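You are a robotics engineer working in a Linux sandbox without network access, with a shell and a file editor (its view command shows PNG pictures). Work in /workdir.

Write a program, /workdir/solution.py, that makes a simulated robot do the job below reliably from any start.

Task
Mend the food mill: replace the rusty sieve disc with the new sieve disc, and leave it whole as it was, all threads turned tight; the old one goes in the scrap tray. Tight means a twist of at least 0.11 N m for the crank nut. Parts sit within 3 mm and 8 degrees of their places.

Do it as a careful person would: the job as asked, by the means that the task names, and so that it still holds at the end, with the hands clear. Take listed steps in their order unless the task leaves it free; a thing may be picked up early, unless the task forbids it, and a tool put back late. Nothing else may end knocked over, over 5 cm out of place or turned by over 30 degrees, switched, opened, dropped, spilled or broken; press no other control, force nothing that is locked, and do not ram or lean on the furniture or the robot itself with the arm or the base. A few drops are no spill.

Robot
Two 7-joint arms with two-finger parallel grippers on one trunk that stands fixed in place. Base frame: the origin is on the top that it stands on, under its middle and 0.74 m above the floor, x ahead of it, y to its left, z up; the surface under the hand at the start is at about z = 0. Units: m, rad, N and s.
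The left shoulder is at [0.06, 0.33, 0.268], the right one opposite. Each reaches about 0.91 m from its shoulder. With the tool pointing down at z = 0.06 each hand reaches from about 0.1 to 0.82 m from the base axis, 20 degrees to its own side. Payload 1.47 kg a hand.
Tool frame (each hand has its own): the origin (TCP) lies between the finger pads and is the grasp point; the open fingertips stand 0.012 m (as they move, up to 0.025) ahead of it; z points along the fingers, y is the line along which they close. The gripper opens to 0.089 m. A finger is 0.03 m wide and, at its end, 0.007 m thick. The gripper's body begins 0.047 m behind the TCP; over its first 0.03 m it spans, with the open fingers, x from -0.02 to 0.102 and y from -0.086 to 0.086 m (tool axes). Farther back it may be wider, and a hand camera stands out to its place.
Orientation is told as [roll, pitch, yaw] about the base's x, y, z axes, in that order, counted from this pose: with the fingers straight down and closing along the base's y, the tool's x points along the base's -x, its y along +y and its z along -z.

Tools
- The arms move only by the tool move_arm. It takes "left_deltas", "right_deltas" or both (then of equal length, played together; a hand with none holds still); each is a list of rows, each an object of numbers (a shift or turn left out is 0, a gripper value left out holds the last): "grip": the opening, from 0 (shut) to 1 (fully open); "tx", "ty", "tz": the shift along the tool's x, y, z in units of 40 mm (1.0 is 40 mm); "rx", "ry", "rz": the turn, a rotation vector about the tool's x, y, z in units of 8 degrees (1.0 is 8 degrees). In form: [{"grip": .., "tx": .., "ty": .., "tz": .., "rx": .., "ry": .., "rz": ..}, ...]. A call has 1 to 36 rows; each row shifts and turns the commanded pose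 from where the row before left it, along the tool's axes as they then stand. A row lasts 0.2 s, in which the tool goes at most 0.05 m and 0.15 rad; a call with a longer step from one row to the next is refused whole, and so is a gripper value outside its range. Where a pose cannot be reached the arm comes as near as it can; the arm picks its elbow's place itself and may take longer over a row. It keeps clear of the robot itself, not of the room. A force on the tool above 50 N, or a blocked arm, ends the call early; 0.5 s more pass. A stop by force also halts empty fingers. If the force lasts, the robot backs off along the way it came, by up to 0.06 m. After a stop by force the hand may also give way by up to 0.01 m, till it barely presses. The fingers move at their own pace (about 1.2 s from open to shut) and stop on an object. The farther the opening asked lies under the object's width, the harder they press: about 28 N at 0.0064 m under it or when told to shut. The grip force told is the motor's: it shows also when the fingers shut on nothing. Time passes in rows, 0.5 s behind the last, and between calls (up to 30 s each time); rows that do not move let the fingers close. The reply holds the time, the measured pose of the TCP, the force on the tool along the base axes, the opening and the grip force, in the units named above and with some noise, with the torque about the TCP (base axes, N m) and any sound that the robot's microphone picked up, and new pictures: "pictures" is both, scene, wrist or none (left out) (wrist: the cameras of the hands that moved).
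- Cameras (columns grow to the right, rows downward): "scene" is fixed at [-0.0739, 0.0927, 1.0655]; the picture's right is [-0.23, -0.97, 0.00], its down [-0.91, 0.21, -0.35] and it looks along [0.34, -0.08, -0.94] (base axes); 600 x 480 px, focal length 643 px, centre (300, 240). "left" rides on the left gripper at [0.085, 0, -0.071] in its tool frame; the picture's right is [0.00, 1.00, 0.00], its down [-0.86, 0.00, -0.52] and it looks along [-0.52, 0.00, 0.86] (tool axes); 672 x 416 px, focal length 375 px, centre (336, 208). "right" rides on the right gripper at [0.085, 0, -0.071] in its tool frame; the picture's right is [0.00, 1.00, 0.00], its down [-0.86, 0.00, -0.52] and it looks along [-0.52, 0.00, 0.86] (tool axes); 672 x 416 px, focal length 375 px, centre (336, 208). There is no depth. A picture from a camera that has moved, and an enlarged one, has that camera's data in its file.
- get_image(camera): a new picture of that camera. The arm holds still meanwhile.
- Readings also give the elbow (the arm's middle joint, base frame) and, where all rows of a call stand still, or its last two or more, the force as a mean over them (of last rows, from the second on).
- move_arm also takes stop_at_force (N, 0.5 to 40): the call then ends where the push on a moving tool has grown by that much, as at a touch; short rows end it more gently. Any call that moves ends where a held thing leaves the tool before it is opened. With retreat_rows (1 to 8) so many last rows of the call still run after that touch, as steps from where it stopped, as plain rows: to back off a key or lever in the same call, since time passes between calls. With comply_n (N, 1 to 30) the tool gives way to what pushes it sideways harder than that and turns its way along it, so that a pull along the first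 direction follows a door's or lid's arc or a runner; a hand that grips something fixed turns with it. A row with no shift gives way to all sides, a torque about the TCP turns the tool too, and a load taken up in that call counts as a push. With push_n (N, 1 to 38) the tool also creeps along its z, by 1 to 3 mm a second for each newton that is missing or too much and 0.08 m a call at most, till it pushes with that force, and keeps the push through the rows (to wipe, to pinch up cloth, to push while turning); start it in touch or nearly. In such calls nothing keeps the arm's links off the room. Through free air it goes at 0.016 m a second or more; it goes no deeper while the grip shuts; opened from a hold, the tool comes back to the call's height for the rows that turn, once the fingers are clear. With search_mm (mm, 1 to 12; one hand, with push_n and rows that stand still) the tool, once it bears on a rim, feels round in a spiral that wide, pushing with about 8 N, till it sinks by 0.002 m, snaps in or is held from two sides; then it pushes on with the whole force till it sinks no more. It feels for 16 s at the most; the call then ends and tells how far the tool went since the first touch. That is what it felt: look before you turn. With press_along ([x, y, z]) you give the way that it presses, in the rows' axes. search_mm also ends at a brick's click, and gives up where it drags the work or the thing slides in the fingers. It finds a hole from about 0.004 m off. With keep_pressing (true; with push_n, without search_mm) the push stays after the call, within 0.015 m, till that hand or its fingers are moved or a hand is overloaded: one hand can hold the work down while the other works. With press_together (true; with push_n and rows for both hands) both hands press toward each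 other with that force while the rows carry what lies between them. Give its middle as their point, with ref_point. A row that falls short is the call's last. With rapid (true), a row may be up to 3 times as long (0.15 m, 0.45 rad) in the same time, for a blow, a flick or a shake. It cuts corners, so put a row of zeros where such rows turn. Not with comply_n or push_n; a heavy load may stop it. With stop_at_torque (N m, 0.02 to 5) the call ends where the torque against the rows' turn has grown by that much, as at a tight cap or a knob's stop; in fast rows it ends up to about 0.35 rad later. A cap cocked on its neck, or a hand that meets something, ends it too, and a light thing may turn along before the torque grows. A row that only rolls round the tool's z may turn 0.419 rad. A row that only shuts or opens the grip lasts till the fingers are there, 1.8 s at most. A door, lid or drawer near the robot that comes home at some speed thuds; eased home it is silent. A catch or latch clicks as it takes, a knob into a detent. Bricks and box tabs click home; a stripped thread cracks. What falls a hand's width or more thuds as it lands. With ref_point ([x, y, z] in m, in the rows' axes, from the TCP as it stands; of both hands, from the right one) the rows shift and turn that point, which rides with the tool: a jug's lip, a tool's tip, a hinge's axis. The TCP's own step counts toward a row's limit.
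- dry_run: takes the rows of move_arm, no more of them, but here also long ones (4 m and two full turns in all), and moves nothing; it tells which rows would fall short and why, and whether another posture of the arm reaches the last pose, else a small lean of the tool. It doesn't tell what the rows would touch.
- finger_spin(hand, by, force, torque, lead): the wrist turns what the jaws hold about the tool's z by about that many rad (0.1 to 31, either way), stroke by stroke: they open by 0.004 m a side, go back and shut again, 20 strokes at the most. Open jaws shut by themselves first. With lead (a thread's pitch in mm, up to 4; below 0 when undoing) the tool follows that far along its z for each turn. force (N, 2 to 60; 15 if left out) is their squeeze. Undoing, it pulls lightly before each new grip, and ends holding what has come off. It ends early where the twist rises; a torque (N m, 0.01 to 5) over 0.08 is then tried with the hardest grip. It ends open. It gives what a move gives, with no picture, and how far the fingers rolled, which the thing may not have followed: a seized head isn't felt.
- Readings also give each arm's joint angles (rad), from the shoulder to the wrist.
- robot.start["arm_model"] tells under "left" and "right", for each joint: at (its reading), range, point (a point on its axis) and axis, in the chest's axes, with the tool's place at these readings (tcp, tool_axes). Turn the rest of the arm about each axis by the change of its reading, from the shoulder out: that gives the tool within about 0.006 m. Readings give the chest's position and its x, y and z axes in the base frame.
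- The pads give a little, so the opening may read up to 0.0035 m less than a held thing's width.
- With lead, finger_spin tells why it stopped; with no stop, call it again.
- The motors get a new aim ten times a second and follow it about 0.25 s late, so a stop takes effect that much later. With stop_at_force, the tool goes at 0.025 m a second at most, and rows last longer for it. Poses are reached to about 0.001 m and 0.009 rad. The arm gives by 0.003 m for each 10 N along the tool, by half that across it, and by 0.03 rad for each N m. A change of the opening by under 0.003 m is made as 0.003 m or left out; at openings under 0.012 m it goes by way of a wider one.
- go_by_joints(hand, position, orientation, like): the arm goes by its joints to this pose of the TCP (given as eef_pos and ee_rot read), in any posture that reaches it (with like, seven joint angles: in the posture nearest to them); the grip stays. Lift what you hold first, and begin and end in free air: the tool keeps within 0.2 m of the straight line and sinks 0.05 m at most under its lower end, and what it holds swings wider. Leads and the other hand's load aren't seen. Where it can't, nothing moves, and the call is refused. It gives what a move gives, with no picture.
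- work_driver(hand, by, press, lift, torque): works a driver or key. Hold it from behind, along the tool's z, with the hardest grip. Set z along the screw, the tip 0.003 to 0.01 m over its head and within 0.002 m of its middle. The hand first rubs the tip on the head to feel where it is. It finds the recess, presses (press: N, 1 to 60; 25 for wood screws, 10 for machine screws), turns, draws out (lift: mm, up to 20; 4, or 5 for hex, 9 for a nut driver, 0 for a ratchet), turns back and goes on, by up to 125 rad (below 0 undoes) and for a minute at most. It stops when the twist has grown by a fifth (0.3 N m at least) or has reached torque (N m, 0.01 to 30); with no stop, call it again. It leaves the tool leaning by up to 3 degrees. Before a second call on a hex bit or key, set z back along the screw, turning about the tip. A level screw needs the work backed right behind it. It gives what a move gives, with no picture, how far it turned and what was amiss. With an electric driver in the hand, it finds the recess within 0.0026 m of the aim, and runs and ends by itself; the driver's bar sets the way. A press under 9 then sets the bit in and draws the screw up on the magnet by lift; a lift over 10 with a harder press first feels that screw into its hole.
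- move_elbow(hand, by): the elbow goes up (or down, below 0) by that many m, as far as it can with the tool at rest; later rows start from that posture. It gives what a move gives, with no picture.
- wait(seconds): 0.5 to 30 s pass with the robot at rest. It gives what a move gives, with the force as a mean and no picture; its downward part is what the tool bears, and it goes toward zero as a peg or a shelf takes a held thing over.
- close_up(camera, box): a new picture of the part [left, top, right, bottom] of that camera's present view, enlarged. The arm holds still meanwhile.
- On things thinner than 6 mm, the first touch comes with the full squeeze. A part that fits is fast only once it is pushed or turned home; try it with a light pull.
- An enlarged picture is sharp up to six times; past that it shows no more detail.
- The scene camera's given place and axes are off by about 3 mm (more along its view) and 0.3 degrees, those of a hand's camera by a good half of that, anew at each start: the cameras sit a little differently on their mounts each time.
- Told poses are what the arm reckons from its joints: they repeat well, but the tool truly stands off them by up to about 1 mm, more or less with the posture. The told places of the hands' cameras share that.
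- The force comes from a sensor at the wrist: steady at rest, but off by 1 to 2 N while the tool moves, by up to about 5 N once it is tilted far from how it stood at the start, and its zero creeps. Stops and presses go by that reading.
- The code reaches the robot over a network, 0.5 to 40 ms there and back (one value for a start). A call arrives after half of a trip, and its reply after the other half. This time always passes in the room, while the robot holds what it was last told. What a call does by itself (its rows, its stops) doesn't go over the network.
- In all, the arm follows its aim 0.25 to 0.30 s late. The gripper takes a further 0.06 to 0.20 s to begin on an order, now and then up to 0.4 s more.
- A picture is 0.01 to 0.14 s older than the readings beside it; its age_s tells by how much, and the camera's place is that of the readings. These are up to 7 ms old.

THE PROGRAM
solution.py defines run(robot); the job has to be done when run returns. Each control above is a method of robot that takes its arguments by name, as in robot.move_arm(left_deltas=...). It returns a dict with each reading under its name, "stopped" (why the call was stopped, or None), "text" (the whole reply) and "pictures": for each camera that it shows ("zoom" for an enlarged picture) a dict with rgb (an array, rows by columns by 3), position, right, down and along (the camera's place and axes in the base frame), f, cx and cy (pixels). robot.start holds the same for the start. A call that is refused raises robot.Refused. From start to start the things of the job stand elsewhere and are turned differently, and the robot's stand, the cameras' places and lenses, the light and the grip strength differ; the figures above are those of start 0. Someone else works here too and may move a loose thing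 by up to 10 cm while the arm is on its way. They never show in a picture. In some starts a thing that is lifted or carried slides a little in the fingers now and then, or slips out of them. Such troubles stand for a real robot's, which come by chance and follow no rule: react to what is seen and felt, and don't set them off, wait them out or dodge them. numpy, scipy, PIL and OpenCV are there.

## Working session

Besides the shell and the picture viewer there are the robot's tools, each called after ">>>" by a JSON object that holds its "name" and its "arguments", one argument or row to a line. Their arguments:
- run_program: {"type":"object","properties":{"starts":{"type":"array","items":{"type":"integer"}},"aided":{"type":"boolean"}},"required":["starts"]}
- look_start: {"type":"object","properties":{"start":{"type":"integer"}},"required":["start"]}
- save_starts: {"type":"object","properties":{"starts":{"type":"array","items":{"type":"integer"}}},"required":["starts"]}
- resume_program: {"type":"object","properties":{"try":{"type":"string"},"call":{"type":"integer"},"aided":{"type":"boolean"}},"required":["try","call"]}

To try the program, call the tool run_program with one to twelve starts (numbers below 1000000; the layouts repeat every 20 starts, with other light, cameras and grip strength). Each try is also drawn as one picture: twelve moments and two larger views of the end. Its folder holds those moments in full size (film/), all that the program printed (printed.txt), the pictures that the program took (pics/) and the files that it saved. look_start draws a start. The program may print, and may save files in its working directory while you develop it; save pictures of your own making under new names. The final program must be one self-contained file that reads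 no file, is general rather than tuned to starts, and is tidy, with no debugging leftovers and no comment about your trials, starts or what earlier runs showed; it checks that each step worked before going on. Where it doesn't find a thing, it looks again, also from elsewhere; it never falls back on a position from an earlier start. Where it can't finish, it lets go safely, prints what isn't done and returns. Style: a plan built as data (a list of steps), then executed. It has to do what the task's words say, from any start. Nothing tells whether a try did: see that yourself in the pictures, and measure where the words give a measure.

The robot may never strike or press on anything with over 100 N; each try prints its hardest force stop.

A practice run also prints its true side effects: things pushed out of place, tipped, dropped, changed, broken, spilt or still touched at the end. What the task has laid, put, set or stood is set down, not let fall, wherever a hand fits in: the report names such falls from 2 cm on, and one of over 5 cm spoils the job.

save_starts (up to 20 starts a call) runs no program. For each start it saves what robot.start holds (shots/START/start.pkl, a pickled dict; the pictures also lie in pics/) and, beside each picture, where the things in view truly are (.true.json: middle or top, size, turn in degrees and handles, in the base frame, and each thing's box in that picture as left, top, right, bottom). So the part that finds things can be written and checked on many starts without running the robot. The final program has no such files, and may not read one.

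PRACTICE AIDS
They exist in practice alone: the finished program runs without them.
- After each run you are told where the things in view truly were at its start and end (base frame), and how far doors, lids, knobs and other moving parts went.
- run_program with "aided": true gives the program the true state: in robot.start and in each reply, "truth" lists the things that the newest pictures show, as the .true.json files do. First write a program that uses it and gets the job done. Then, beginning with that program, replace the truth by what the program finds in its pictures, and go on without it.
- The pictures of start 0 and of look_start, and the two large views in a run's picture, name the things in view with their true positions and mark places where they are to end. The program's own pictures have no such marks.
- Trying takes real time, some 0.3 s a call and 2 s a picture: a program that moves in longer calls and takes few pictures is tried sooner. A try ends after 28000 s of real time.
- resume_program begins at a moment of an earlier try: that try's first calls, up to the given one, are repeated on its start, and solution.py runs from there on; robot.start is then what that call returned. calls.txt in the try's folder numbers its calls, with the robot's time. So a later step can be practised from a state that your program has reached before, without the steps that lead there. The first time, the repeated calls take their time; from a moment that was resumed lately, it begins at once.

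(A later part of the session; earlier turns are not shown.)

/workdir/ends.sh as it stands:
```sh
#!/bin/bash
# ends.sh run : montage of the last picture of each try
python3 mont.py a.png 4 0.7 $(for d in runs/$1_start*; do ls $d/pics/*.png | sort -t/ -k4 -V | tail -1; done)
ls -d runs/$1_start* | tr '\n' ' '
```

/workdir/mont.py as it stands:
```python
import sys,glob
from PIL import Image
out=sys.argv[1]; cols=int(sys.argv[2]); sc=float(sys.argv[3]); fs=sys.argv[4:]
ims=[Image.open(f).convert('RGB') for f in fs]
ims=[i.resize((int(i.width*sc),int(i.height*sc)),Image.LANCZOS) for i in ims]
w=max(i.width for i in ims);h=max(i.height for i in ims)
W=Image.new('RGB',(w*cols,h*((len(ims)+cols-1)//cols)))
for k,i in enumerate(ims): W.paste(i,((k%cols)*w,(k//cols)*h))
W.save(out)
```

>>> {"name": "run_program", "arguments": {
  "starts": [500,501,502,503,504,505,506,507,508,509,510,511],
  "aided": false
}}

```text
start 500: the program ran to its end; ended at 666 s after 341 calls; force stops 0; side effects: none; picture: runs/076_start500/film.png
truly, at the start (base frame, m): food mill bowl middle [0.265, -0.015, 0.059], turned -142.0 degrees; sieve disc middle [0.349, -0.301, 0.01], turned -163.0 degrees; mill paddle middle [0.212, -0.045, 0.07], turned -142.0 degrees; mill crank middle [0.193, -0.059, 0.11], turned -142.0 degrees; crank nut middle [0.219, -0.04, 0.117], turned -142.0 degrees; rusty sieve disc middle [0.219, -0.04, 0.042], turned -142.0 degrees; scrap tray inside top [0.3, 0.27, 0.004], turned -90.0 degrees; leaflet middle [0.572, -0.148, 0.133], turned -88.0 degrees; scrap tray middle [0.3, 0.27, 0.01], turned -90.0 degrees
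truly, at the end (base frame, m): food mill bowl middle [0.263, -0.015, 0.059], turned -145.0 degrees; sieve disc middle [0.216, -0.038, 0.042], turned -104.0 degrees; mill paddle middle [0.21, -0.043, 0.07], turned -145.0 degrees; mill crank middle [0.191, -0.057, 0.11], turned -145.0 degrees; crank nut middle [0.216, -0.038, 0.117], turned -17.0 degrees; rusty sieve disc middle [0.3, 0.271, 0.014], turned -104.0 degrees; scrap tray inside top [0.3, 0.27, 0.004], turned -90.0 degrees
The mill is mended.

start 501: the program ran to its end; ended at 652 s after 335 calls; force stops 0; side effects: none; picture: runs/076_start501/film.png
truly, at the start (base frame, m): food mill bowl middle [0.208, -0.015, 0.059], turned -85.0 degrees; sieve disc middle [0.336, -0.268, 0.01], turned 176.0 degrees; mill paddle middle [0.203, -0.075, 0.07], turned -85.0 degrees; mill crank middle [0.206, -0.099, 0.11], turned -85.0 degrees; crank nut middle [0.203, -0.066, 0.117], turned -85.0 degrees; rusty sieve disc middle [0.203, -0.066, 0.042], turned -85.0 degrees; scrap tray inside top [0.3, 0.27, 0.004], turned -90.0 degrees; leaflet middle [0.601, 0.019, 0.133], turned -109.0 degrees; scrap tray middle [0.3, 0.27, 0.01], turned -90.0 degrees
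truly, at the end (base frame, m): food mill bowl middle [0.21, -0.016, 0.059], turned -85.0 degrees; mill crank middle [0.211, -0.099, 0.11], turned -81.0 degrees; rusty sieve disc middle [0.301, 0.273, 0.014], turned -38.0 degrees; scrap tray inside top [0.3, 0.27, 0.004], turned -90.0 degrees
The mill is mended.

start 502: the program ran to its end; ended at 676 s after 353 calls; force stops 0; side effects: none; picture: runs/076_start502/film.png
truly, at the start (base frame, m): food mill bowl middle [0.318, -0.039, 0.059], turned -91.0 degrees; sieve disc middle [0.332, -0.313, 0.01], turned 16.0 degrees; mill paddle middle [0.309, -0.098, 0.07], turned -91.0 degrees; mill crank middle [0.309, -0.122, 0.11], turned -91.0 degrees; crank nut middle [0.309, -0.09, 0.117], turned -91.0 degrees; rusty sieve disc middle [0.309, -0.09, 0.042], turned -91.0 degrees; scrap tray inside top [0.25, 0.32, 0.004], turned -90.0 degrees; leaflet middle [0.592, -0.04, 0.133], turned -96.0 degrees
truly, at the end (base frame, m): food mill bowl middle [0.316, -0.04, 0.059], turned -91.0 degrees; rusty sieve disc middle [0.25, 0.322, 0.014], turned -47.0 degrees; scrap tray inside top [0.25, 0.32, 0.004], turned -90.0 degrees
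The mill is mended.

start 503: the program ran to its end; ended at 635 s after 332 calls; force stops 0; side effects: none; picture: runs/076_start503/film.png
truly, at the start (base frame, m): food mill bowl middle [0.247, -0.044, 0.059], turned -110.0 degrees; sieve disc middle [0.303, -0.353, 0.01], turned -136.0 degrees; mill paddle middle [0.219, -0.097, 0.07], turned -110.0 degrees; mill crank middle [0.211, -0.119, 0.11], turned -110.0 degrees; crank nut middle [0.222, -0.089, 0.117], turned -110.0 degrees; rusty sieve disc middle [0.222, -0.089, 0.042], turned -110.0 degrees; scrap tray inside top [0.3, 0.27, 0.004], turned -90.0 degrees; leaflet middle [0.608, -0.1, 0.133], turned -75.0 degrees
truly, at the end (base frame, m): rusty sieve disc middle [0.299, 0.272, 0.014], turned -72.0 degrees; scrap tray inside top [0.3, 0.27, 0.004], turned -90.0 degrees
The mill is mended.

start 504: the program ran to its end; ended at 679 s after 356 calls; force stops 0; side effects: none; picture: runs/076_start504/film.png
truly, at the start (base frame, m): food mill bowl middle [0.317, 0.02, 0.059], turned -95.0 degrees; sieve disc middle [0.338, -0.249, 0.01], turned -3.0 degrees; mill paddle middle [0.303, -0.039, 0.07], turned -95.0 degrees; mill crank middle [0.301, -0.063, 0.11], turned -95.0 degrees; crank nut middle [0.304, -0.031, 0.117], turned -95.0 degrees; rusty sieve disc middle [0.304, -0.031, 0.042], turned -95.0 degrees; scrap tray inside top [0.3, 0.27, 0.004], turned -90.0 degrees; leaflet middle [0.592, -0.022, 0.133], turned -105.0 degrees; scrap tray middle [0.3, 0.27, 0.01], turned -90.0 degrees
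truly, at the end (base frame, m): food mill bowl middle [0.316, 0.018, 0.059], turned -99.0 degrees; sieve disc middle [0.3, -0.032, 0.042], turned 35.0 degrees; mill paddle middle [0.299, -0.039, 0.07], turned -100.0 degrees; mill crank middle [0.295, -0.062, 0.11], turned -100.0 degrees; crank nut middle [0.3, -0.031, 0.117], turned 65.0 degrees; rusty sieve disc middle [0.3, 0.272, 0.014], turned -63.0 degrees; scrap tray inside top [0.3, 0.27, 0.004], turned -90.0 degrees
The mill is mended.

start 505: the program ran to its end; ended at 611 s after 312 calls; force stops 0; side effects: none; picture: runs/076_start505/film.png
truly, at the start (base frame, m): food mill bowl middle [0.38, -0.017, 0.059], turned -60.0 degrees; sieve disc middle [0.197, -0.311, 0.01], turned 17.0 degrees; mill paddle middle [0.402, -0.073, 0.07], turned -60.0 degrees; mill crank middle [0.414, -0.094, 0.11], turned -60.0 degrees; crank nut middle [0.398, -0.066, 0.117], turned -60.0 degrees; rusty sieve disc middle [0.398, -0.066, 0.042], turned -60.0 degrees; scrap tray inside top [0.3, 0.27, 0.004], turned -90.0 degrees; leaflet middle [0.668, -0.004, 0.133], turned -89.0 degrees; scrap tray middle [0.3, 0.27, 0.01], turned -90.0 degrees
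truly, at the end (base frame, m): food mill bowl middle [0.379, -0.018, 0.059], turned -64.0 degrees; sieve disc middle [0.395, -0.068, 0.042], turned 48.0 degrees; mill paddle middle [0.398, -0.075, 0.07], turned -63.0 degrees; mill crank middle [0.409, -0.095, 0.11], turned -65.0 degrees; crank nut middle [0.395, -0.067, 0.117], turned 97.0 degrees; rusty sieve disc middle [0.301, 0.273, 0.014], turned -21.0 degrees; scrap tray inside top [0.3, 0.27, 0.004], turned -90.0 degrees
The mill is mended.

start 506: the program ran to its end; ended at 645 s after 340 calls; force stops 0; side effects: none; picture: runs/076_start506/film.png
truly, at the start (base frame, m): food mill bowl middle [0.342, -0.044, 0.059], turned -89.0 degrees; sieve disc middle [0.241, -0.284, 0.01], turned -93.0 degrees; mill paddle middle [0.334, -0.104, 0.07], turned -89.0 degrees; mill crank middle [0.335, -0.127, 0.11], turned -89.0 degrees; crank nut middle [0.334, -0.095, 0.117], turned -89.0 degrees; rusty sieve disc middle [0.334, -0.095, 0.042], turned -89.0 degrees; scrap tray inside top [0.3, 0.27, 0.004], turned -90.0 degrees; scrap tray middle [0.3, 0.27, 0.01], turned -90.0 degrees; leaflet middle [0.621, -0.071, 0.133], turned -104.0 degrees
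truly, at the end (base frame, m): food mill bowl middle [0.336, -0.041, 0.059], turned -89.0 degrees; sieve disc middle [0.329, -0.093, 0.042], turned -67.0 degrees; rusty sieve disc middle [0.3, 0.272, 0.014], turned -41.0 degrees; scrap tray inside top [0.3, 0.27, 0.004], turned -90.0 degrees
The mill is mended.

start 507: the program ran to its end; ended at 609 s after 314 calls; force stops 0; side effects: none; picture: runs/076_start507/film.png
truly, at the start (base frame, m): food mill bowl middle [0.304, 0.003, 0.059], turned -71.0 degrees; sieve disc middle [0.245, -0.293, 0.01], turned 118.0 degrees; mill paddle middle [0.316, -0.056, 0.07], turned -71.0 degrees; mill crank middle [0.324, -0.078, 0.11], turned -71.0 degrees; crank nut middle [0.313, -0.048, 0.117], turned -71.0 degrees; rusty sieve disc middle [0.313, -0.048, 0.042], turned -71.0 degrees; scrap tray inside top [0.3, 0.27, 0.004], turned -90.0 degrees; scrap tray middle [0.3, 0.27, 0.01], turned -90.0 degrees; leaflet middle [0.652, -0.005, 0.133], turned -95.0 degrees
truly, at the end (base frame, m): food mill bowl middle [0.306, 0.003, 0.059], turned -72.0 degrees; sieve disc middle [0.315, -0.049, 0.042], turned 157.0 degrees; mill crank middle [0.325, -0.078, 0.11], turned -72.0 degrees; crank nut middle [0.315, -0.049, 0.117], turned 82.0 degrees; rusty sieve disc middle [0.301, 0.272, 0.014], turned -32.0 degrees; scrap tray inside top [0.3, 0.27, 0.004], turned -90.0 degrees
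The mill is mended.

start 508: the program ran to its end; ended at 622 s after 326 calls; force stops 0; side effects: none; picture: runs/076_start508/film.png
truly, at the start (base frame, m): food mill bowl middle [0.379, -0.145, 0.059], turned -75.0 degrees; sieve disc middle [0.209, -0.45, 0.01], turned -15.0 degrees; mill paddle middle [0.386, -0.206, 0.07], turned -75.0 degrees; mill crank middle [0.393, -0.228, 0.11], turned -75.0 degrees; crank nut middle [0.384, -0.197, 0.117], turned -75.0 degrees; rusty sieve disc middle [0.384, -0.197, 0.042], turned -75.0 degrees; scrap tray middle [0.3, 0.12, 0.01], turned -90.0 degrees; leaflet middle [0.647, -0.24, 0.133], turned -89.0 degrees
truly, at the end (base frame, m): food mill bowl middle [0.378, -0.147, 0.059], turned -74.0 degrees; sieve disc middle [0.385, -0.199, 0.042], turned 49.0 degrees; mill paddle middle [0.387, -0.207, 0.07], turned -72.0 degrees; mill crank middle [0.394, -0.229, 0.111], turned -74.0 degrees; crank nut middle [0.385, -0.199, 0.117], turned 14.0 degrees; rusty sieve disc middle [0.299, 0.122, 0.014], turned -75.0 degrees; scrap tray inside top [0.3, 0.12, 0.004], turned -90.0 degrees
The mill is mended.

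start 509: the program ran to its end; ended at 678 s after 359 calls; force stops 0; side effects: none; picture: runs/076_start509/film.png
truly, at the start (base frame, m): food mill bowl middle [0.321, -0.017, 0.059], turned -90.0 degrees; sieve disc middle [0.227, -0.27, 0.01], turned -167.0 degrees; mill paddle middle [0.313, -0.077, 0.07], turned -90.0 degrees; mill crank middle [0.313, -0.1, 0.11], turned -90.0 degrees; crank nut middle [0.313, -0.068, 0.117], turned -90.0 degrees; rusty sieve disc middle [0.313, -0.068, 0.042], turned -90.0 degrees; scrap tray inside top [0.25, 0.32, 0.004], turned -90.0 degrees; leaflet middle [0.585, 0.006, 0.133], turned -99.0 degrees
truly, at the end (base frame, m): food mill bowl middle [0.321, -0.02, 0.059], turned -91.0 degrees; sieve disc middle [0.312, -0.072, 0.042], turned -141.0 degrees; mill paddle middle [0.312, -0.08, 0.07], turned -92.0 degrees; mill crank middle [0.31, -0.103, 0.111], turned -94.0 degrees; crank nut middle [0.312, -0.072, 0.117], turned 3.0 degrees; rusty sieve disc middle [0.25, 0.322, 0.014], turned -48.0 degrees; scrap tray inside top [0.25, 0.32, 0.004], turned -90.0 degrees
The mill is mended.

start 510: the program ran to its end; ended at 673 s after 351 calls; force stops 0; side effects: none; picture: runs/076_start510/film.png
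truly, at the start (base frame, m): food mill bowl middle [0.347, 0.112, 0.059], turned -95.0 degrees; sieve disc middle [0.162, -0.181, 0.01], turned -6.0 degrees; mill paddle middle [0.332, 0.053, 0.07], turned -95.0 degrees; mill crank middle [0.331, 0.03, 0.11], turned -95.0 degrees; crank nut middle [0.334, 0.062, 0.117], turned -95.0 degrees; rusty sieve disc middle [0.334, 0.062, 0.042], turned -95.0 degrees; scrap tray inside top [0.3, 0.37, 0.004], turned -90.0 degrees; scrap tray middle [0.3, 0.37, 0.01], turned -90.0 degrees; leaflet middle [0.615, 0.063, 0.133], turned -97.0 degrees
truly, at the end (base frame, m): food mill bowl middle [0.344, 0.111, 0.059], turned -96.0 degrees; sieve disc middle [0.33, 0.062, 0.042], turned 0.0 degrees; mill paddle middle [0.329, 0.053, 0.07], turned -94.0 degrees; mill crank middle [0.327, 0.03, 0.11], turned -96.0 degrees; crank nut middle [0.33, 0.061, 0.117], turned 146.0 degrees; rusty sieve disc middle [0.3, 0.37, 0.014], turned -40.0 degrees; scrap tray inside top [0.3, 0.37, 0.004], turned -90.0 degrees; scrap tray middle [0.3, 0.37, 0.01], turned -90.0 degrees
put the paddle back: the paddle slipped out of the fingers
The mill is mended.

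start 511: the program ran to its end; ended at 676 s after 343 calls; force stops 0; side effects: none; picture: runs/076_start511/film.png
truly, at the start (base frame, m): food mill bowl middle [0.263, 0.015, 0.059], turned -96.0 degrees; sieve disc middle [0.296, -0.238, 0.01], turned -105.0 degrees; mill paddle middle [0.248, -0.044, 0.07], turned -96.0 degrees; mill crank middle [0.246, -0.067, 0.11], turned -96.0 degrees; crank nut middle [0.249, -0.035, 0.117], turned -96.0 degrees; rusty sieve disc middle [0.249, -0.035, 0.042], turned -96.0 degrees; scrap tray inside top [0.3, 0.27, 0.004], turned -90.0 degrees; scrap tray middle [0.3, 0.27, 0.01], turned -90.0 degrees; leaflet middle [0.646, 0.01, 0.133], turned -81.0 degrees
truly, at the end (base frame, m): food mill bowl middle [0.266, 0.015, 0.059], turned -99.0 degrees; sieve disc middle [0.251, -0.034, 0.042], turned -70.0 degrees; mill paddle middle [0.249, -0.042, 0.07], turned -98.0 degrees; mill crank middle [0.246, -0.065, 0.11], turned -99.0 degrees; rusty sieve disc middle [0.301, 0.272, 0.014], turned -41.0 degrees; scrap tray inside top [0.3, 0.27, 0.004], turned -90.0 degrees
put the new disc in: the new sieve disc is not where it was expected
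The mill is mended.
```

```bash
cd /workdir; ./ends.sh 076; echo; tail -5 runs/076_start501/calls.txt | cut -c1-250; ls runs/076_start501
```

```text
runs/076_start500 runs/076_start501 runs/076_start502 runs/076_start503 runs/076_start504 runs/076_start505 runs/076_start506 runs/076_start507 runs/076_start508 runs/076_start509 runs/076_start510 runs/076_start511 
331 641.7 s move_arm
332 643.1 s move_arm
333 649.5 s move_arm
334 651.1 s move_arm
335 652.4 s move_arm
calls.txt
film
film.png
pics
printed.txt
solution.py
```

View /workdir/a.png

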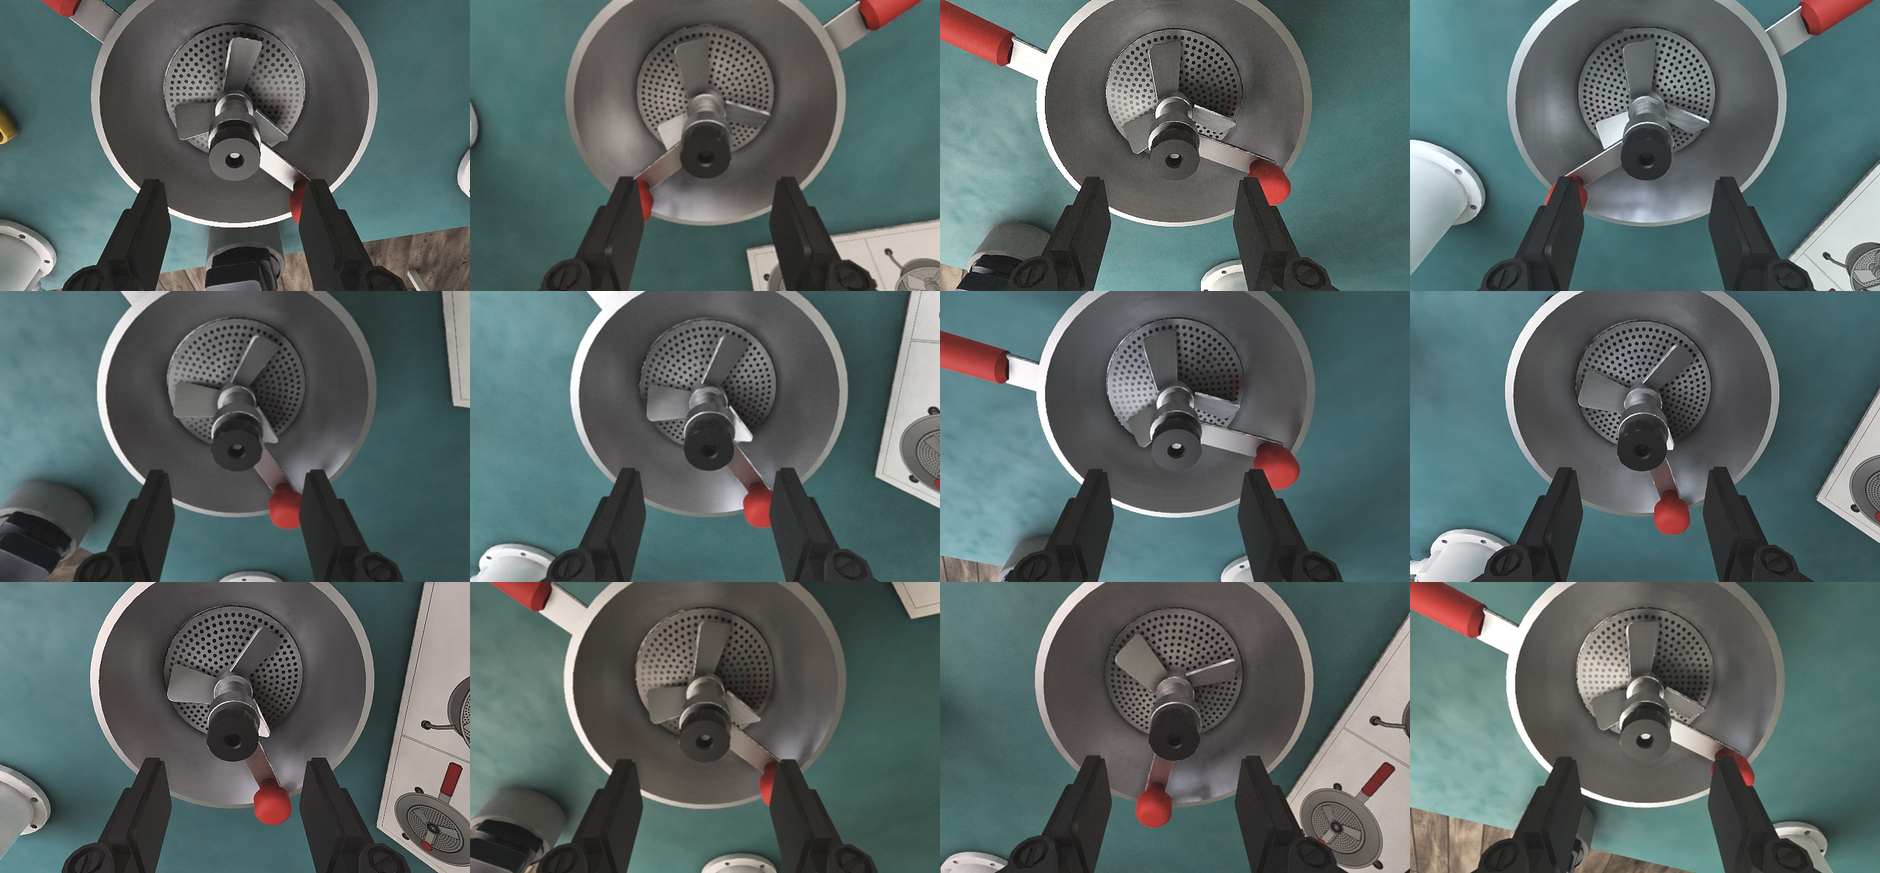

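View /workdir/runs/076_start503/film.png

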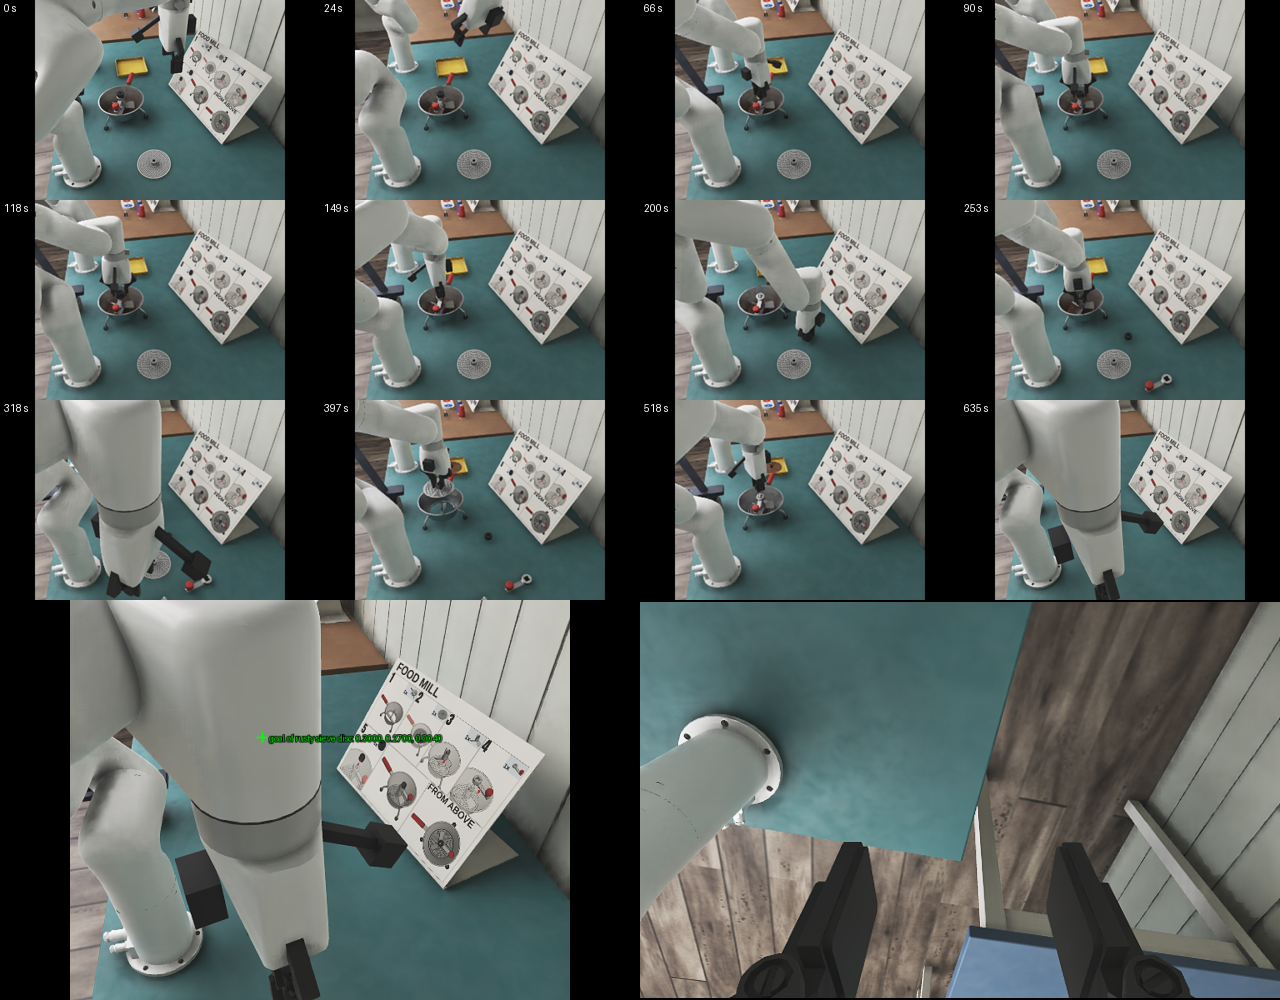

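>>> {"name": "run_program", "arguments": {
  "starts": [512,513,514,515,516,517,518,519,520,521,522,523],
  "aided": false
}}

```text
start 512: the program ran to its end; ended at 678 s after 362 calls; force stops 0; side effects: none; picture: runs/077_start512/film.png
truly, at the start (base frame, m): food mill bowl middle [0.407, 0.007, 0.059], turned -90.0 degrees; sieve disc middle [0.116, -0.158, 0.01], turned -53.0 degrees; mill paddle middle [0.399, -0.053, 0.07], turned -90.0 degrees; mill crank middle [0.399, -0.077, 0.11], turned -90.0 degrees; crank nut middle [0.399, -0.045, 0.117], turned -90.0 degrees; rusty sieve disc middle [0.399, -0.045, 0.042], turned -90.0 degrees; scrap tray inside top [0.3, 0.27, 0.004], turned -90.0 degrees; leaflet middle [0.649, 0.078, 0.133], turned -97.0 degrees; scrap tray middle [0.3, 0.27, 0.01], turned -90.0 degrees
truly, at the end (base frame, m): food mill bowl middle [0.406, 0.003, 0.059], turned -93.0 degrees; rusty sieve disc middle [0.3, 0.271, 0.014], turned -41.0 degrees; scrap tray inside top [0.3, 0.27, 0.004], turned -90.0 degrees
The mill is mended.

start 513: the program ran to its end; ended at 635 s after 338 calls; force stops 0; side effects: none; picture: runs/077_start513/film.png
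truly, at the start (base frame, m): food mill bowl middle [0.283, -0.035, 0.059], turned -79.0 degrees; sieve disc middle [0.287, -0.333, 0.01], turned -138.0 degrees; mill paddle middle [0.285, -0.095, 0.07], turned -79.0 degrees; mill crank middle [0.29, -0.119, 0.11], turned -79.0 degrees; crank nut middle [0.284, -0.087, 0.117], turned -79.0 degrees; rusty sieve disc middle [0.284, -0.087, 0.042], turned -79.0 degrees; scrap tray inside top [0.25, 0.27, 0.004], turned -90.0 degrees; leaflet middle [0.56, 0.083, 0.133], turned -101.0 degrees
truly, at the end (base frame, m): food mill bowl middle [0.279, -0.037, 0.059], turned -78.0 degrees; sieve disc middle [0.282, -0.089, 0.042], turned -89.0 degrees; mill paddle middle [0.284, -0.097, 0.07], turned -74.0 degrees; mill crank middle [0.289, -0.119, 0.11], turned -77.0 degrees; crank nut middle [0.281, -0.089, 0.117], turned -99.0 degrees; rusty sieve disc middle [0.25, 0.267, 0.014], turned -96.0 degrees; scrap tray inside top [0.25, 0.27, 0.004], turned -90.0 degrees
The mill is mended.

start 514: the program ran to its end; ended at 676 s after 347 calls; force stops 0; side effects: none; picture: runs/077_start514/film.png
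truly, at the start (base frame, m): food mill bowl middle [0.251, -0.002, 0.059], turned -91.0 degrees; sieve disc middle [0.272, -0.299, 0.01], turned -34.0 degrees; mill paddle middle [0.24, -0.062, 0.07], turned -91.0 degrees; mill crank middle [0.24, -0.085, 0.11], turned -91.0 degrees; crank nut middle [0.241, -0.053, 0.117], turned -91.0 degrees; rusty sieve disc middle [0.241, -0.053, 0.042], turned -91.0 degrees; scrap tray inside top [0.3, 0.27, 0.004], turned -90.0 degrees; leaflet middle [0.569, -0.094, 0.133], turned -78.0 degrees; scrap tray middle [0.3, 0.27, 0.01], turned -90.0 degrees
truly, at the end (base frame, m): food mill bowl middle [0.25, -0.003, 0.059], turned -90.0 degrees; sieve disc middle [0.242, -0.054, 0.042], turned 16.0 degrees; mill paddle middle [0.242, -0.063, 0.07], turned -89.0 degrees; mill crank middle [0.242, -0.086, 0.111], turned -91.0 degrees; crank nut middle [0.242, -0.055, 0.117], turned -135.0 degrees; rusty sieve disc middle [0.3, 0.271, 0.014], turned -51.0 degrees; scrap tray inside top [0.3, 0.27, 0.004], turned -90.0 degrees
The mill is mended.

start 515: the program ran to its end; ended at 693 s after 348 calls; force stops 0; side effects: none; picture: runs/077_start515/film.png
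truly, at the start (base frame, m): food mill bowl middle [0.348, 0.002, 0.059], turned -69.0 degrees; sieve disc middle [0.224, -0.271, 0.01], turned -151.0 degrees; mill paddle middle [0.361, -0.058, 0.07], turned -69.0 degrees; mill crank middle [0.37, -0.079, 0.11], turned -69.0 degrees; crank nut middle [0.358, -0.049, 0.117], turned -69.0 degrees; rusty sieve disc middle [0.358, -0.049, 0.042], turned -69.0 degrees; scrap tray inside top [0.3, 0.27, 0.004], turned -90.0 degrees; leaflet middle [0.65, -0.02, 0.133], turned -96.0 degrees; scrap tray middle [0.3, 0.27, 0.01], turned -90.0 degrees
truly, at the end (base frame, m): food mill bowl middle [0.352, 0.001, 0.059], turned -77.0 degrees; sieve disc middle [0.356, -0.051, 0.042], turned -131.0 degrees; mill paddle middle [0.358, -0.059, 0.07], turned -75.0 degrees; mill crank middle [0.364, -0.082, 0.11], turned -77.0 degrees; crank nut middle [0.356, -0.051, 0.117], turned 74.0 degrees; rusty sieve disc middle [0.3, 0.272, 0.014], turned -39.0 degrees; scrap tray inside top [0.3, 0.27, 0.004], turned -90.0 degrees
put the crank back: the crank is not where it was expected
The mill is mended.

start 516: the program ran to its end; ended at 727 s after 355 calls; force stops 0; side effects: none; picture: runs/077_start516/film.png
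truly, at the start (base frame, m): food mill bowl middle [0.39, -0.142, 0.059], turned -94.0 degrees; sieve disc middle [0.292, -0.42, 0.01], turned -130.0 degrees; mill paddle middle [0.377, -0.201, 0.07], turned -94.0 degrees; mill crank middle [0.376, -0.225, 0.11], turned -94.0 degrees; crank nut middle [0.378, -0.192, 0.117], turned -94.0 degrees; rusty sieve disc middle [0.378, -0.192, 0.042], turned -94.0 degrees; scrap tray middle [0.25, 0.17, 0.01], turned -90.0 degrees; leaflet middle [0.621, -0.137, 0.133], turned -92.0 degrees
truly, at the end (base frame, m): food mill bowl middle [0.387, -0.141, 0.059], turned -97.0 degrees; sieve disc middle [0.372, -0.19, 0.042], turned -87.0 degrees; mill paddle middle [0.372, -0.199, 0.07], turned -96.0 degrees; mill crank middle [0.369, -0.222, 0.111], turned -97.0 degrees; crank nut middle [0.373, -0.191, 0.117], turned 35.0 degrees; rusty sieve disc middle [0.252, 0.171, 0.014], turned -68.0 degrees
put the rusty disc in the scrap tray: the rusty sieve disc slipped out of the fingers
start the crank nut on its thread: the crank nut is not where it was expected
The mill is mended.

start 517: the program ran to its end; ended at 650 s after 343 calls; force stops 0; side effects: none; picture: runs/077_start517/film.png
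truly, at the start (base frame, m): food mill bowl middle [0.205, -0.037, 0.059], turned -84.0 degrees; sieve disc middle [0.202, -0.295, 0.01], turned -111.0 degrees; mill paddle middle [0.202, -0.097, 0.07], turned -84.0 degrees; mill crank middle [0.205, -0.121, 0.11], turned -84.0 degrees; crank nut middle [0.202, -0.089, 0.117], turned -84.0 degrees; rusty sieve disc middle [0.202, -0.089, 0.042], turned -84.0 degrees; scrap tray inside top [0.25, 0.22, 0.004], turned -90.0 degrees; leaflet middle [0.549, 0.059, 0.133], turned -98.0 degrees; scrap tray middle [0.25, 0.22, 0.01], turned -90.0 degrees
truly, at the end (base frame, m): food mill bowl middle [0.206, -0.039, 0.059], turned -85.0 degrees; sieve disc middle [0.201, -0.091, 0.042], turned -67.0 degrees; mill paddle middle [0.202, -0.099, 0.07], turned -87.0 degrees; mill crank middle [0.204, -0.122, 0.111], turned -88.0 degrees; crank nut middle [0.202, -0.091, 0.117], turned -137.0 degrees; rusty sieve disc middle [0.25, 0.223, 0.014], turned -56.0 degrees; scrap tray inside top [0.25, 0.22, 0.004], turned -90.0 degrees
The mill is mended.

start 518: the program ran to its end; ended at 628 s after 314 calls; force stops 0; side effects: none; picture: runs/077_start518/film.png
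truly, at the start (base frame, m): food mill bowl middle [0.397, 0.076, 0.059], turned -104.0 degrees; sieve disc middle [0.161, -0.181, 0.01], turned -31.0 degrees; mill paddle middle [0.374, 0.019, 0.07], turned -104.0 degrees; mill crank middle [0.369, -0.004, 0.11], turned -104.0 degrees; crank nut middle [0.377, 0.028, 0.117], turned -104.0 degrees; rusty sieve disc middle [0.377, 0.028, 0.042], turned -104.0 degrees; scrap tray inside top [0.3, 0.37, 0.004], turned -90.0 degrees; leaflet middle [0.653, 0.132, 0.133], turned -93.0 degrees; scrap tray middle [0.3, 0.37, 0.01], turned -90.0 degrees
truly, at the end (base frame, m): food mill bowl middle [0.395, 0.074, 0.059], turned -105.0 degrees; sieve disc middle [0.373, 0.026, 0.042], turned -37.0 degrees; mill paddle middle [0.372, 0.018, 0.07], turned -104.0 degrees; mill crank middle [0.366, -0.004, 0.11], turned -105.0 degrees; crank nut middle [0.374, 0.026, 0.117], turned -161.0 degrees; rusty sieve disc middle [0.301, 0.37, 0.014], turned -51.0 degrees; scrap tray inside top [0.3, 0.37, 0.004], turned -90.0 degrees; scrap tray middle [0.3, 0.37, 0.01], turned -90.0 degrees
The mill is mended.

start 519: the program ran to its end; ended at 960 s after 445 calls; force stops 0; side effects: none; picture: runs/077_start519/film.png
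truly, at the start (base frame, m): food mill bowl middle [0.212, -0.048, 0.059], turned -103.0 degrees; sieve disc middle [0.37, -0.336, 0.01], turned -23.0 degrees; mill paddle middle [0.189, -0.105, 0.07], turned -103.0 degrees; mill crank middle [0.185, -0.128, 0.11], turned -103.0 degrees; crank nut middle [0.192, -0.096, 0.117], turned -103.0 degrees; rusty sieve disc middle [0.192, -0.096, 0.042], turned -103.0 degrees; scrap tray inside top [0.25, 0.22, 0.004], turned -90.0 degrees; leaflet middle [0.535, -0.015, 0.133], turned -88.0 degrees
truly, at the end (base frame, m): food mill bowl middle [0.216, -0.054, 0.059], turned -105.0 degrees; sieve disc middle [0.195, -0.101, 0.042], turned 54.0 degrees; mill paddle middle [0.192, -0.11, 0.07], turned -104.0 degrees; mill crank middle [0.187, -0.132, 0.11], turned -106.0 degrees; crank nut middle [0.195, -0.102, 0.117], turned 147.0 degrees; rusty sieve disc middle [0.25, 0.223, 0.014], turned -83.0 degrees; scrap tray inside top [0.25, 0.22, 0.004], turned -90.0 degrees
lift the crank off and lay it aside: the crank slipped out of the fingers
put the rusty disc in the scrap tray: the rusty sieve disc slipped out of the fingers
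put the paddle back: the paddle slipped out of the fingers
The mill is mended.

start 520: the program ran to its end; ended at 656 s after 336 calls; force stops 0; side effects: none; picture: runs/077_start520/film.png
truly, at the start (base frame, m): food mill bowl middle [0.265, -0.015, 0.059], turned -142.0 degrees; sieve disc middle [0.349, -0.301, 0.01], turned -163.0 degrees; mill paddle middle [0.212, -0.045, 0.07], turned -142.0 degrees; mill crank middle [0.193, -0.059, 0.11], turned -142.0 degrees; crank nut middle [0.219, -0.04, 0.117], turned -142.0 degrees; rusty sieve disc middle [0.219, -0.04, 0.042], turned -142.0 degrees; leaflet middle [0.572, -0.148, 0.133], turned -88.0 degrees; scrap tray middle [0.3, 0.27, 0.01], turned -90.0 degrees
truly, at the end (base frame, m): food mill bowl middle [0.262, -0.016, 0.059], turned -144.0 degrees; sieve disc middle [0.216, -0.04, 0.042], turned -106.0 degrees; mill paddle middle [0.209, -0.044, 0.07], turned -144.0 degrees; mill crank middle [0.19, -0.058, 0.11], turned -145.0 degrees; rusty sieve disc middle [0.3, 0.272, 0.014], turned -86.0 degrees; scrap tray inside top [0.3, 0.27, 0.004], turned -90.0 degrees
The mill is mended.

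start 521: the program ran to its end; ended at 693 s after 359 calls; force stops 0; side effects: none; picture: runs/077_start521/film.png
truly, at the start (base frame, m): food mill bowl middle [0.208, -0.015, 0.059], turned -85.0 degrees; sieve disc middle [0.336, -0.268, 0.01], turned 176.0 degrees; mill paddle middle [0.203, -0.075, 0.07], turned -85.0 degrees; mill crank middle [0.206, -0.099, 0.11], turned -85.0 degrees; crank nut middle [0.203, -0.067, 0.117], turned -85.0 degrees; rusty sieve disc middle [0.203, -0.067, 0.042], turned -85.0 degrees; scrap tray inside top [0.3, 0.27, 0.004], turned -90.0 degrees; leaflet middle [0.601, 0.019, 0.133], turned -109.0 degrees; scrap tray middle [0.3, 0.27, 0.01], turned -90.0 degrees
truly, at the end (base frame, m): food mill bowl middle [0.206, -0.017, 0.059], turned -88.0 degrees; sieve disc middle [0.2, -0.068, 0.042], turned -141.0 degrees; mill paddle middle [0.2, -0.077, 0.07], turned -86.0 degrees; mill crank middle [0.201, -0.1, 0.11], turned -88.0 degrees; rusty sieve disc middle [0.301, 0.27, 0.014], turned -40.0 degrees; scrap tray inside top [0.3, 0.27, 0.004], turned -90.0 degrees
put the crank back: the crank slipped out of the fingers
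The mill is mended.

start 522: the program ran to its end; ended at 722 s after 369 calls; force stops 0; side effects: none; picture: runs/077_start522/film.png
truly, at the start (base frame, m): food mill bowl middle [0.318, -0.039, 0.059], turned -91.0 degrees; sieve disc middle [0.332, -0.313, 0.01], turned 16.0 degrees; mill paddle middle [0.309, -0.098, 0.07], turned -91.0 degrees; mill crank middle [0.309, -0.122, 0.11], turned -91.0 degrees; crank nut middle [0.309, -0.09, 0.117], turned -91.0 degrees; rusty sieve disc middle [0.309, -0.09, 0.042], turned -91.0 degrees; scrap tray inside top [0.25, 0.32, 0.004], turned -90.0 degrees; leaflet middle [0.592, -0.04, 0.133], turned -96.0 degrees
truly, at the end (base frame, m): food mill bowl middle [0.316, -0.038, 0.059], turned -92.0 degrees; sieve disc middle [0.306, -0.089, 0.042], turned 34.0 degrees; mill paddle middle [0.306, -0.097, 0.07], turned -90.0 degrees; mill crank middle [0.306, -0.12, 0.11], turned -92.0 degrees; crank nut middle [0.306, -0.089, 0.117], turned 24.0 degrees; rusty sieve disc middle [0.25, 0.323, 0.014], turned -47.0 degrees; scrap tray inside top [0.25, 0.32, 0.004], turned -90.0 degrees
put the new disc in: the new sieve disc is not where it was expected
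The mill is mended.

start 523: the program ran to its end; ended at 682 s after 351 calls; force stops 0; side effects: none; picture: runs/077_start523/film.png
truly, at the start (base frame, m): food mill bowl middle [0.247, -0.044, 0.059], turned -110.0 degrees; sieve disc middle [0.303, -0.353, 0.01], turned -136.0 degrees; mill paddle middle [0.219, -0.097, 0.07], turned -110.0 degrees; mill crank middle [0.211, -0.119, 0.11], turned -110.0 degrees; crank nut middle [0.222, -0.089, 0.117], turned -110.0 degrees; rusty sieve disc middle [0.222, -0.089, 0.042], turned -110.0 degrees; leaflet middle [0.608, -0.1, 0.133], turned -75.0 degrees; scrap tray middle [0.3, 0.27, 0.01], turned -90.0 degrees
truly, at the end (base frame, m): food mill bowl middle [0.251, -0.044, 0.059], turned -108.0 degrees; sieve disc middle [0.227, -0.09, 0.042], turned -63.0 degrees; mill paddle middle [0.224, -0.098, 0.07], turned -107.0 degrees; mill crank middle [0.217, -0.12, 0.111], turned -109.0 degrees; crank nut middle [0.227, -0.09, 0.117], turned -135.0 degrees; rusty sieve disc middle [0.3, 0.272, 0.014], turned -55.0 degrees; scrap tray inside top [0.3, 0.27, 0.004], turned -90.0 degrees
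put the new disc in: the new sieve disc slipped out of the fingers
The mill is mended.
```

```bash
cd /workdir; ./ends.sh 077
```

```text
runs/077_start512 runs/077_start513 runs/077_start514 runs/077_start515 runs/077_start516 runs/077_start517 runs/077_start518 runs/077_start519 runs/077_start520 runs/077_start521 runs/077_start522 runs/077_start523 
```

View /workdir/a.png

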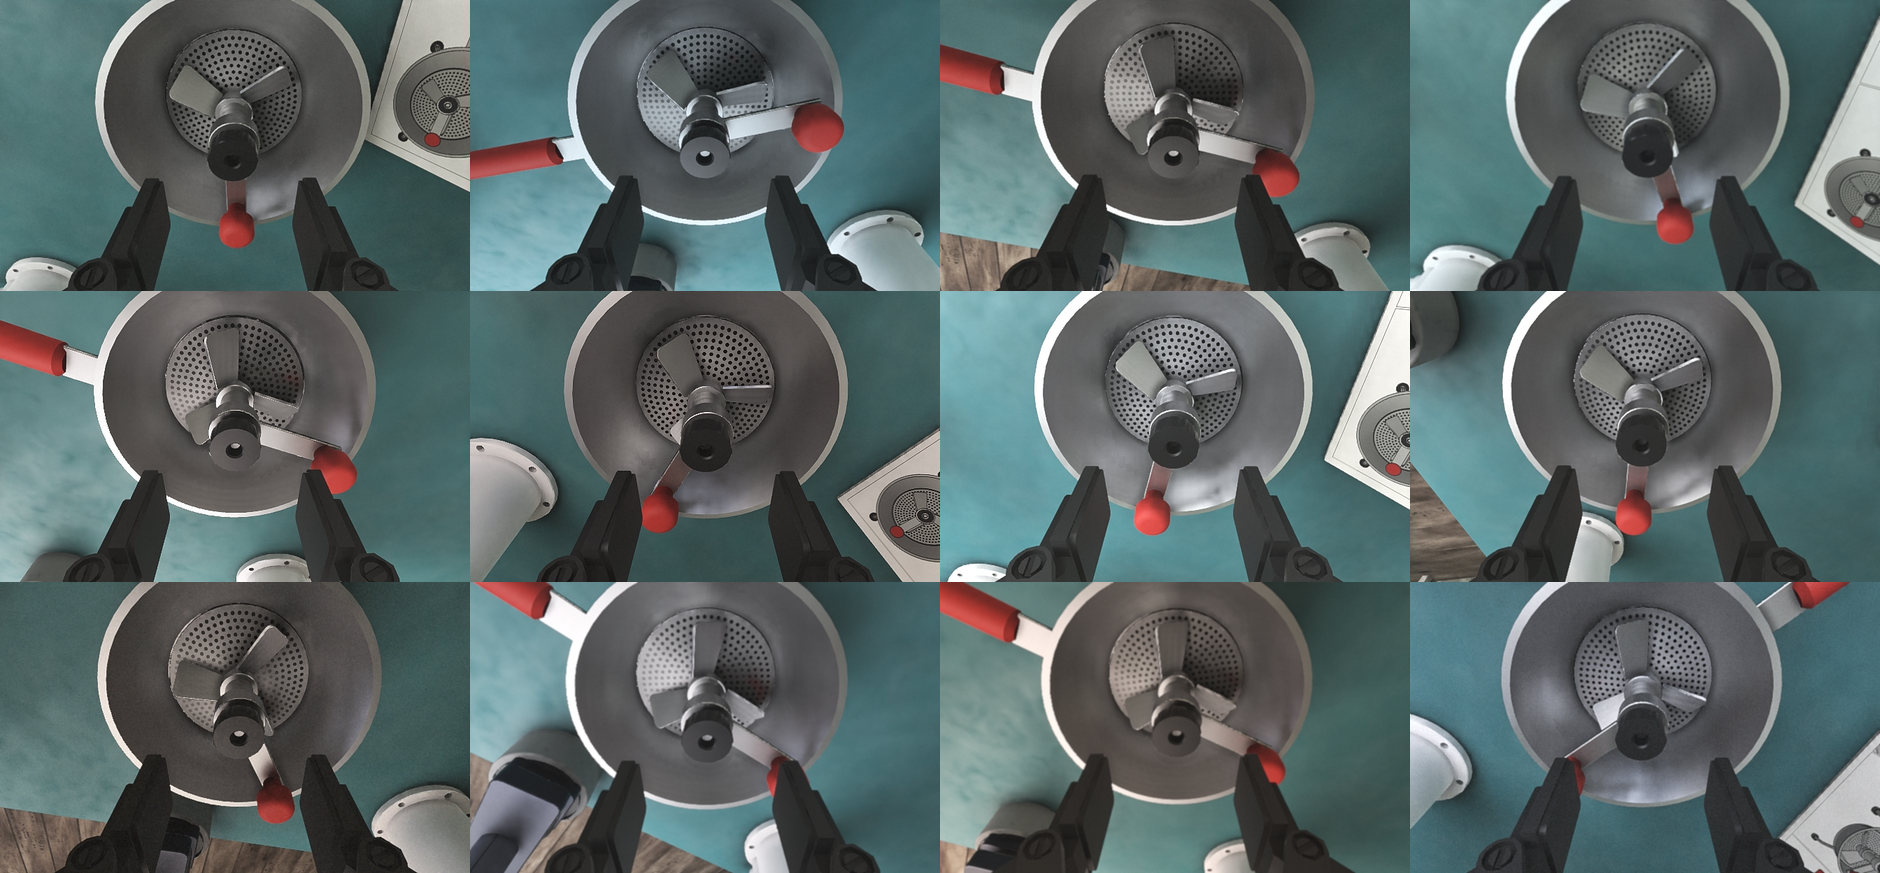

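```bash
cd /workdir && for r in 076_start511 077_start515 077_start516 077_start522; do echo $r $(ls runs/$r/pics/*.png | wc -l); ls runs/$r/pics/*.png | xargs -n1 basename | tr '\n' ' ' | cut -c1-900; echo; done; cat mont.py
```

```text
076_start511 59
000_left.png 000_right.png 000_scene.png 005_left.png 007_left.png 010_left.png 014_right.png 016_right.png 019_right.png 022_right.png 026_right.png 028_right.png 031_right.png 034_right.png 038_right.png 119_right.png 126_right.png 131_right.png 135_right.png 144_right.png 150_right.png 155_right.png 159_right.png 167_right.png 174_right.png 186_left.png 189_left.png 191_left.png 193_left.png 197_left.png 201_left.png 210_left.png 216_left.png 223_left.png 236_right.png 239_right.png 242_right.png 245_right.png 247_right.png 250_right.png 252_right.png 255_right.png 260_right.png 264_right.png 268_right.png 275_right.png 281_right.png 284_right.png 288_right.png 298_right.png 303_right.png 306_right.png 312_right.png 325_right.png 331_right.png 334_right.png 338_right.png 383_right.png 385_right.png 

077_start515 60
000_left.png 000_right.png 000_scene.png 008_left.png 010_left.png 013_left.png 017_right.png 019_right.png 022_right.png 025_right.png 027_right.png 030_right.png 032_right.png 037_right.png 041_right.png 116_right.png 123_right.png 127_right.png 132_right.png 141_right.png 148_right.png 152_right.png 155_right.png 164_right.png 170_right.png 182_left.png 184_left.png 186_left.png 188_left.png 193_left.png 196_left.png 209_left.png 216_left.png 222_left.png 236_right.png 240_right.png 244_right.png 257_right.png 262_right.png 266_right.png 270_right.png 279_right.png 284_right.png 287_right.png 292_right.png 294_right.png 296_right.png 298_right.png 300_right.png 303_right.png 305_right.png 310_right.png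 313_right.png 318_right.png 328_right.png 334_right.png 337_right.png 341_right.png 390_right.png 392_right.png 

077_start516 61
000_left.png 000_right.png 000_scene.png 004_left.png 006_left.png 009_left.png 014_right.png 017_right.png 019_right.png 022_right.png 024_right.png 027_right.png 029_right.png 034_right.png 038_right.png 120_right.png 127_right.png 131_right.png 137_right.png 149_right.png 156_right.png 165_right.png 168_right.png 176_right.png 183_right.png 189_left.png 191_left.png 193_left.png 195_left.png 199_left.png 203_left.png 212_left.png 218_left.png 226_left.png 228_left.png 231_left.png 239_right.png 243_right.png 248_right.png 260_right.png 265_right.png 268_right.png 272_right.png 282_right.png 292_right.png 295_right.png 303_right.png 318_right.png 324_right.png 327_right.png 330_right.png 332_right.png 334_right.png 339_left.png 341_left.png 343_left.png 351_right.png 355_right.png 359_right.png 399_right.png 402_right.png 

077_start522 59
000_left.png 000_right.png 000_scene.png 005_left.png 007_left.png 010_left.png 014_right.png 016_right.png 019_right.png 026_right.png 029_right.png 033_right.png 035_right.png 040_right.png 044_right.png 118_right.png 125_right.png 134_right.png 139_right.png 147_right.png 154_right.png 158_right.png 163_right.png 175_right.png 182_right.png 194_left.png 197_left.png 199_left.png 201_left.png 205_left.png 210_left.png 220_left.png 226_left.png 233_left.png 246_right.png 250_right.png 253_right.png 256_right.png 258_right.png 260_right.png 262_right.png 265_right.png 270_right.png 274_right.png 278_right.png 291_right.png 300_right.png 303_right.png 312_right.png 320_right.png 326_right.png 329_right.png 333_right.png 351_right.png 356_right.png 359_right.png 364_right.png 412_right.png 414_right.png 

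import sys,glob
from PIL import Image
out=sys.argv[1]; cols=int(sys.argv[2]); sc=float(sys.argv[3]); fs=sys.argv[4:]
ims=[Image.open(f).convert('RGB') for f in fs]
ims=[i.resize((int(i.width*sc),int(i.height*sc)),Image.LANCZOS) for i in ims]
w=max(i.width for i in ims);h=max(i.height for i in ims)
W=Image.new('RGB',(w*cols,h*((len(ims)+cols-1)//cols)))
for k,i in enumerate(ims): W.paste(i,((k%cols)*w,(k//cols)*h))
W.save(out)
```

```bash
cd /workdir && a=runs/076_start511/pics; b=runs/077_start515/pics; c=runs/077_start516/pics; d=runs/077_start522/pics; python3 mont.py a.png 4 0.6 $a/236_right.png $a/239_right.png $a/242_right.png $a/245_right.png $b/284_right.png $b/287_right.png $b/292_right.png $b/294_right.png $c/324_right.png $c/327_right.png $c/330_right.png $c/332_right.png $d/246_right.png $d/250_right.png $d/253_right.png $d/256_right.png
```

```text
(no output)
```

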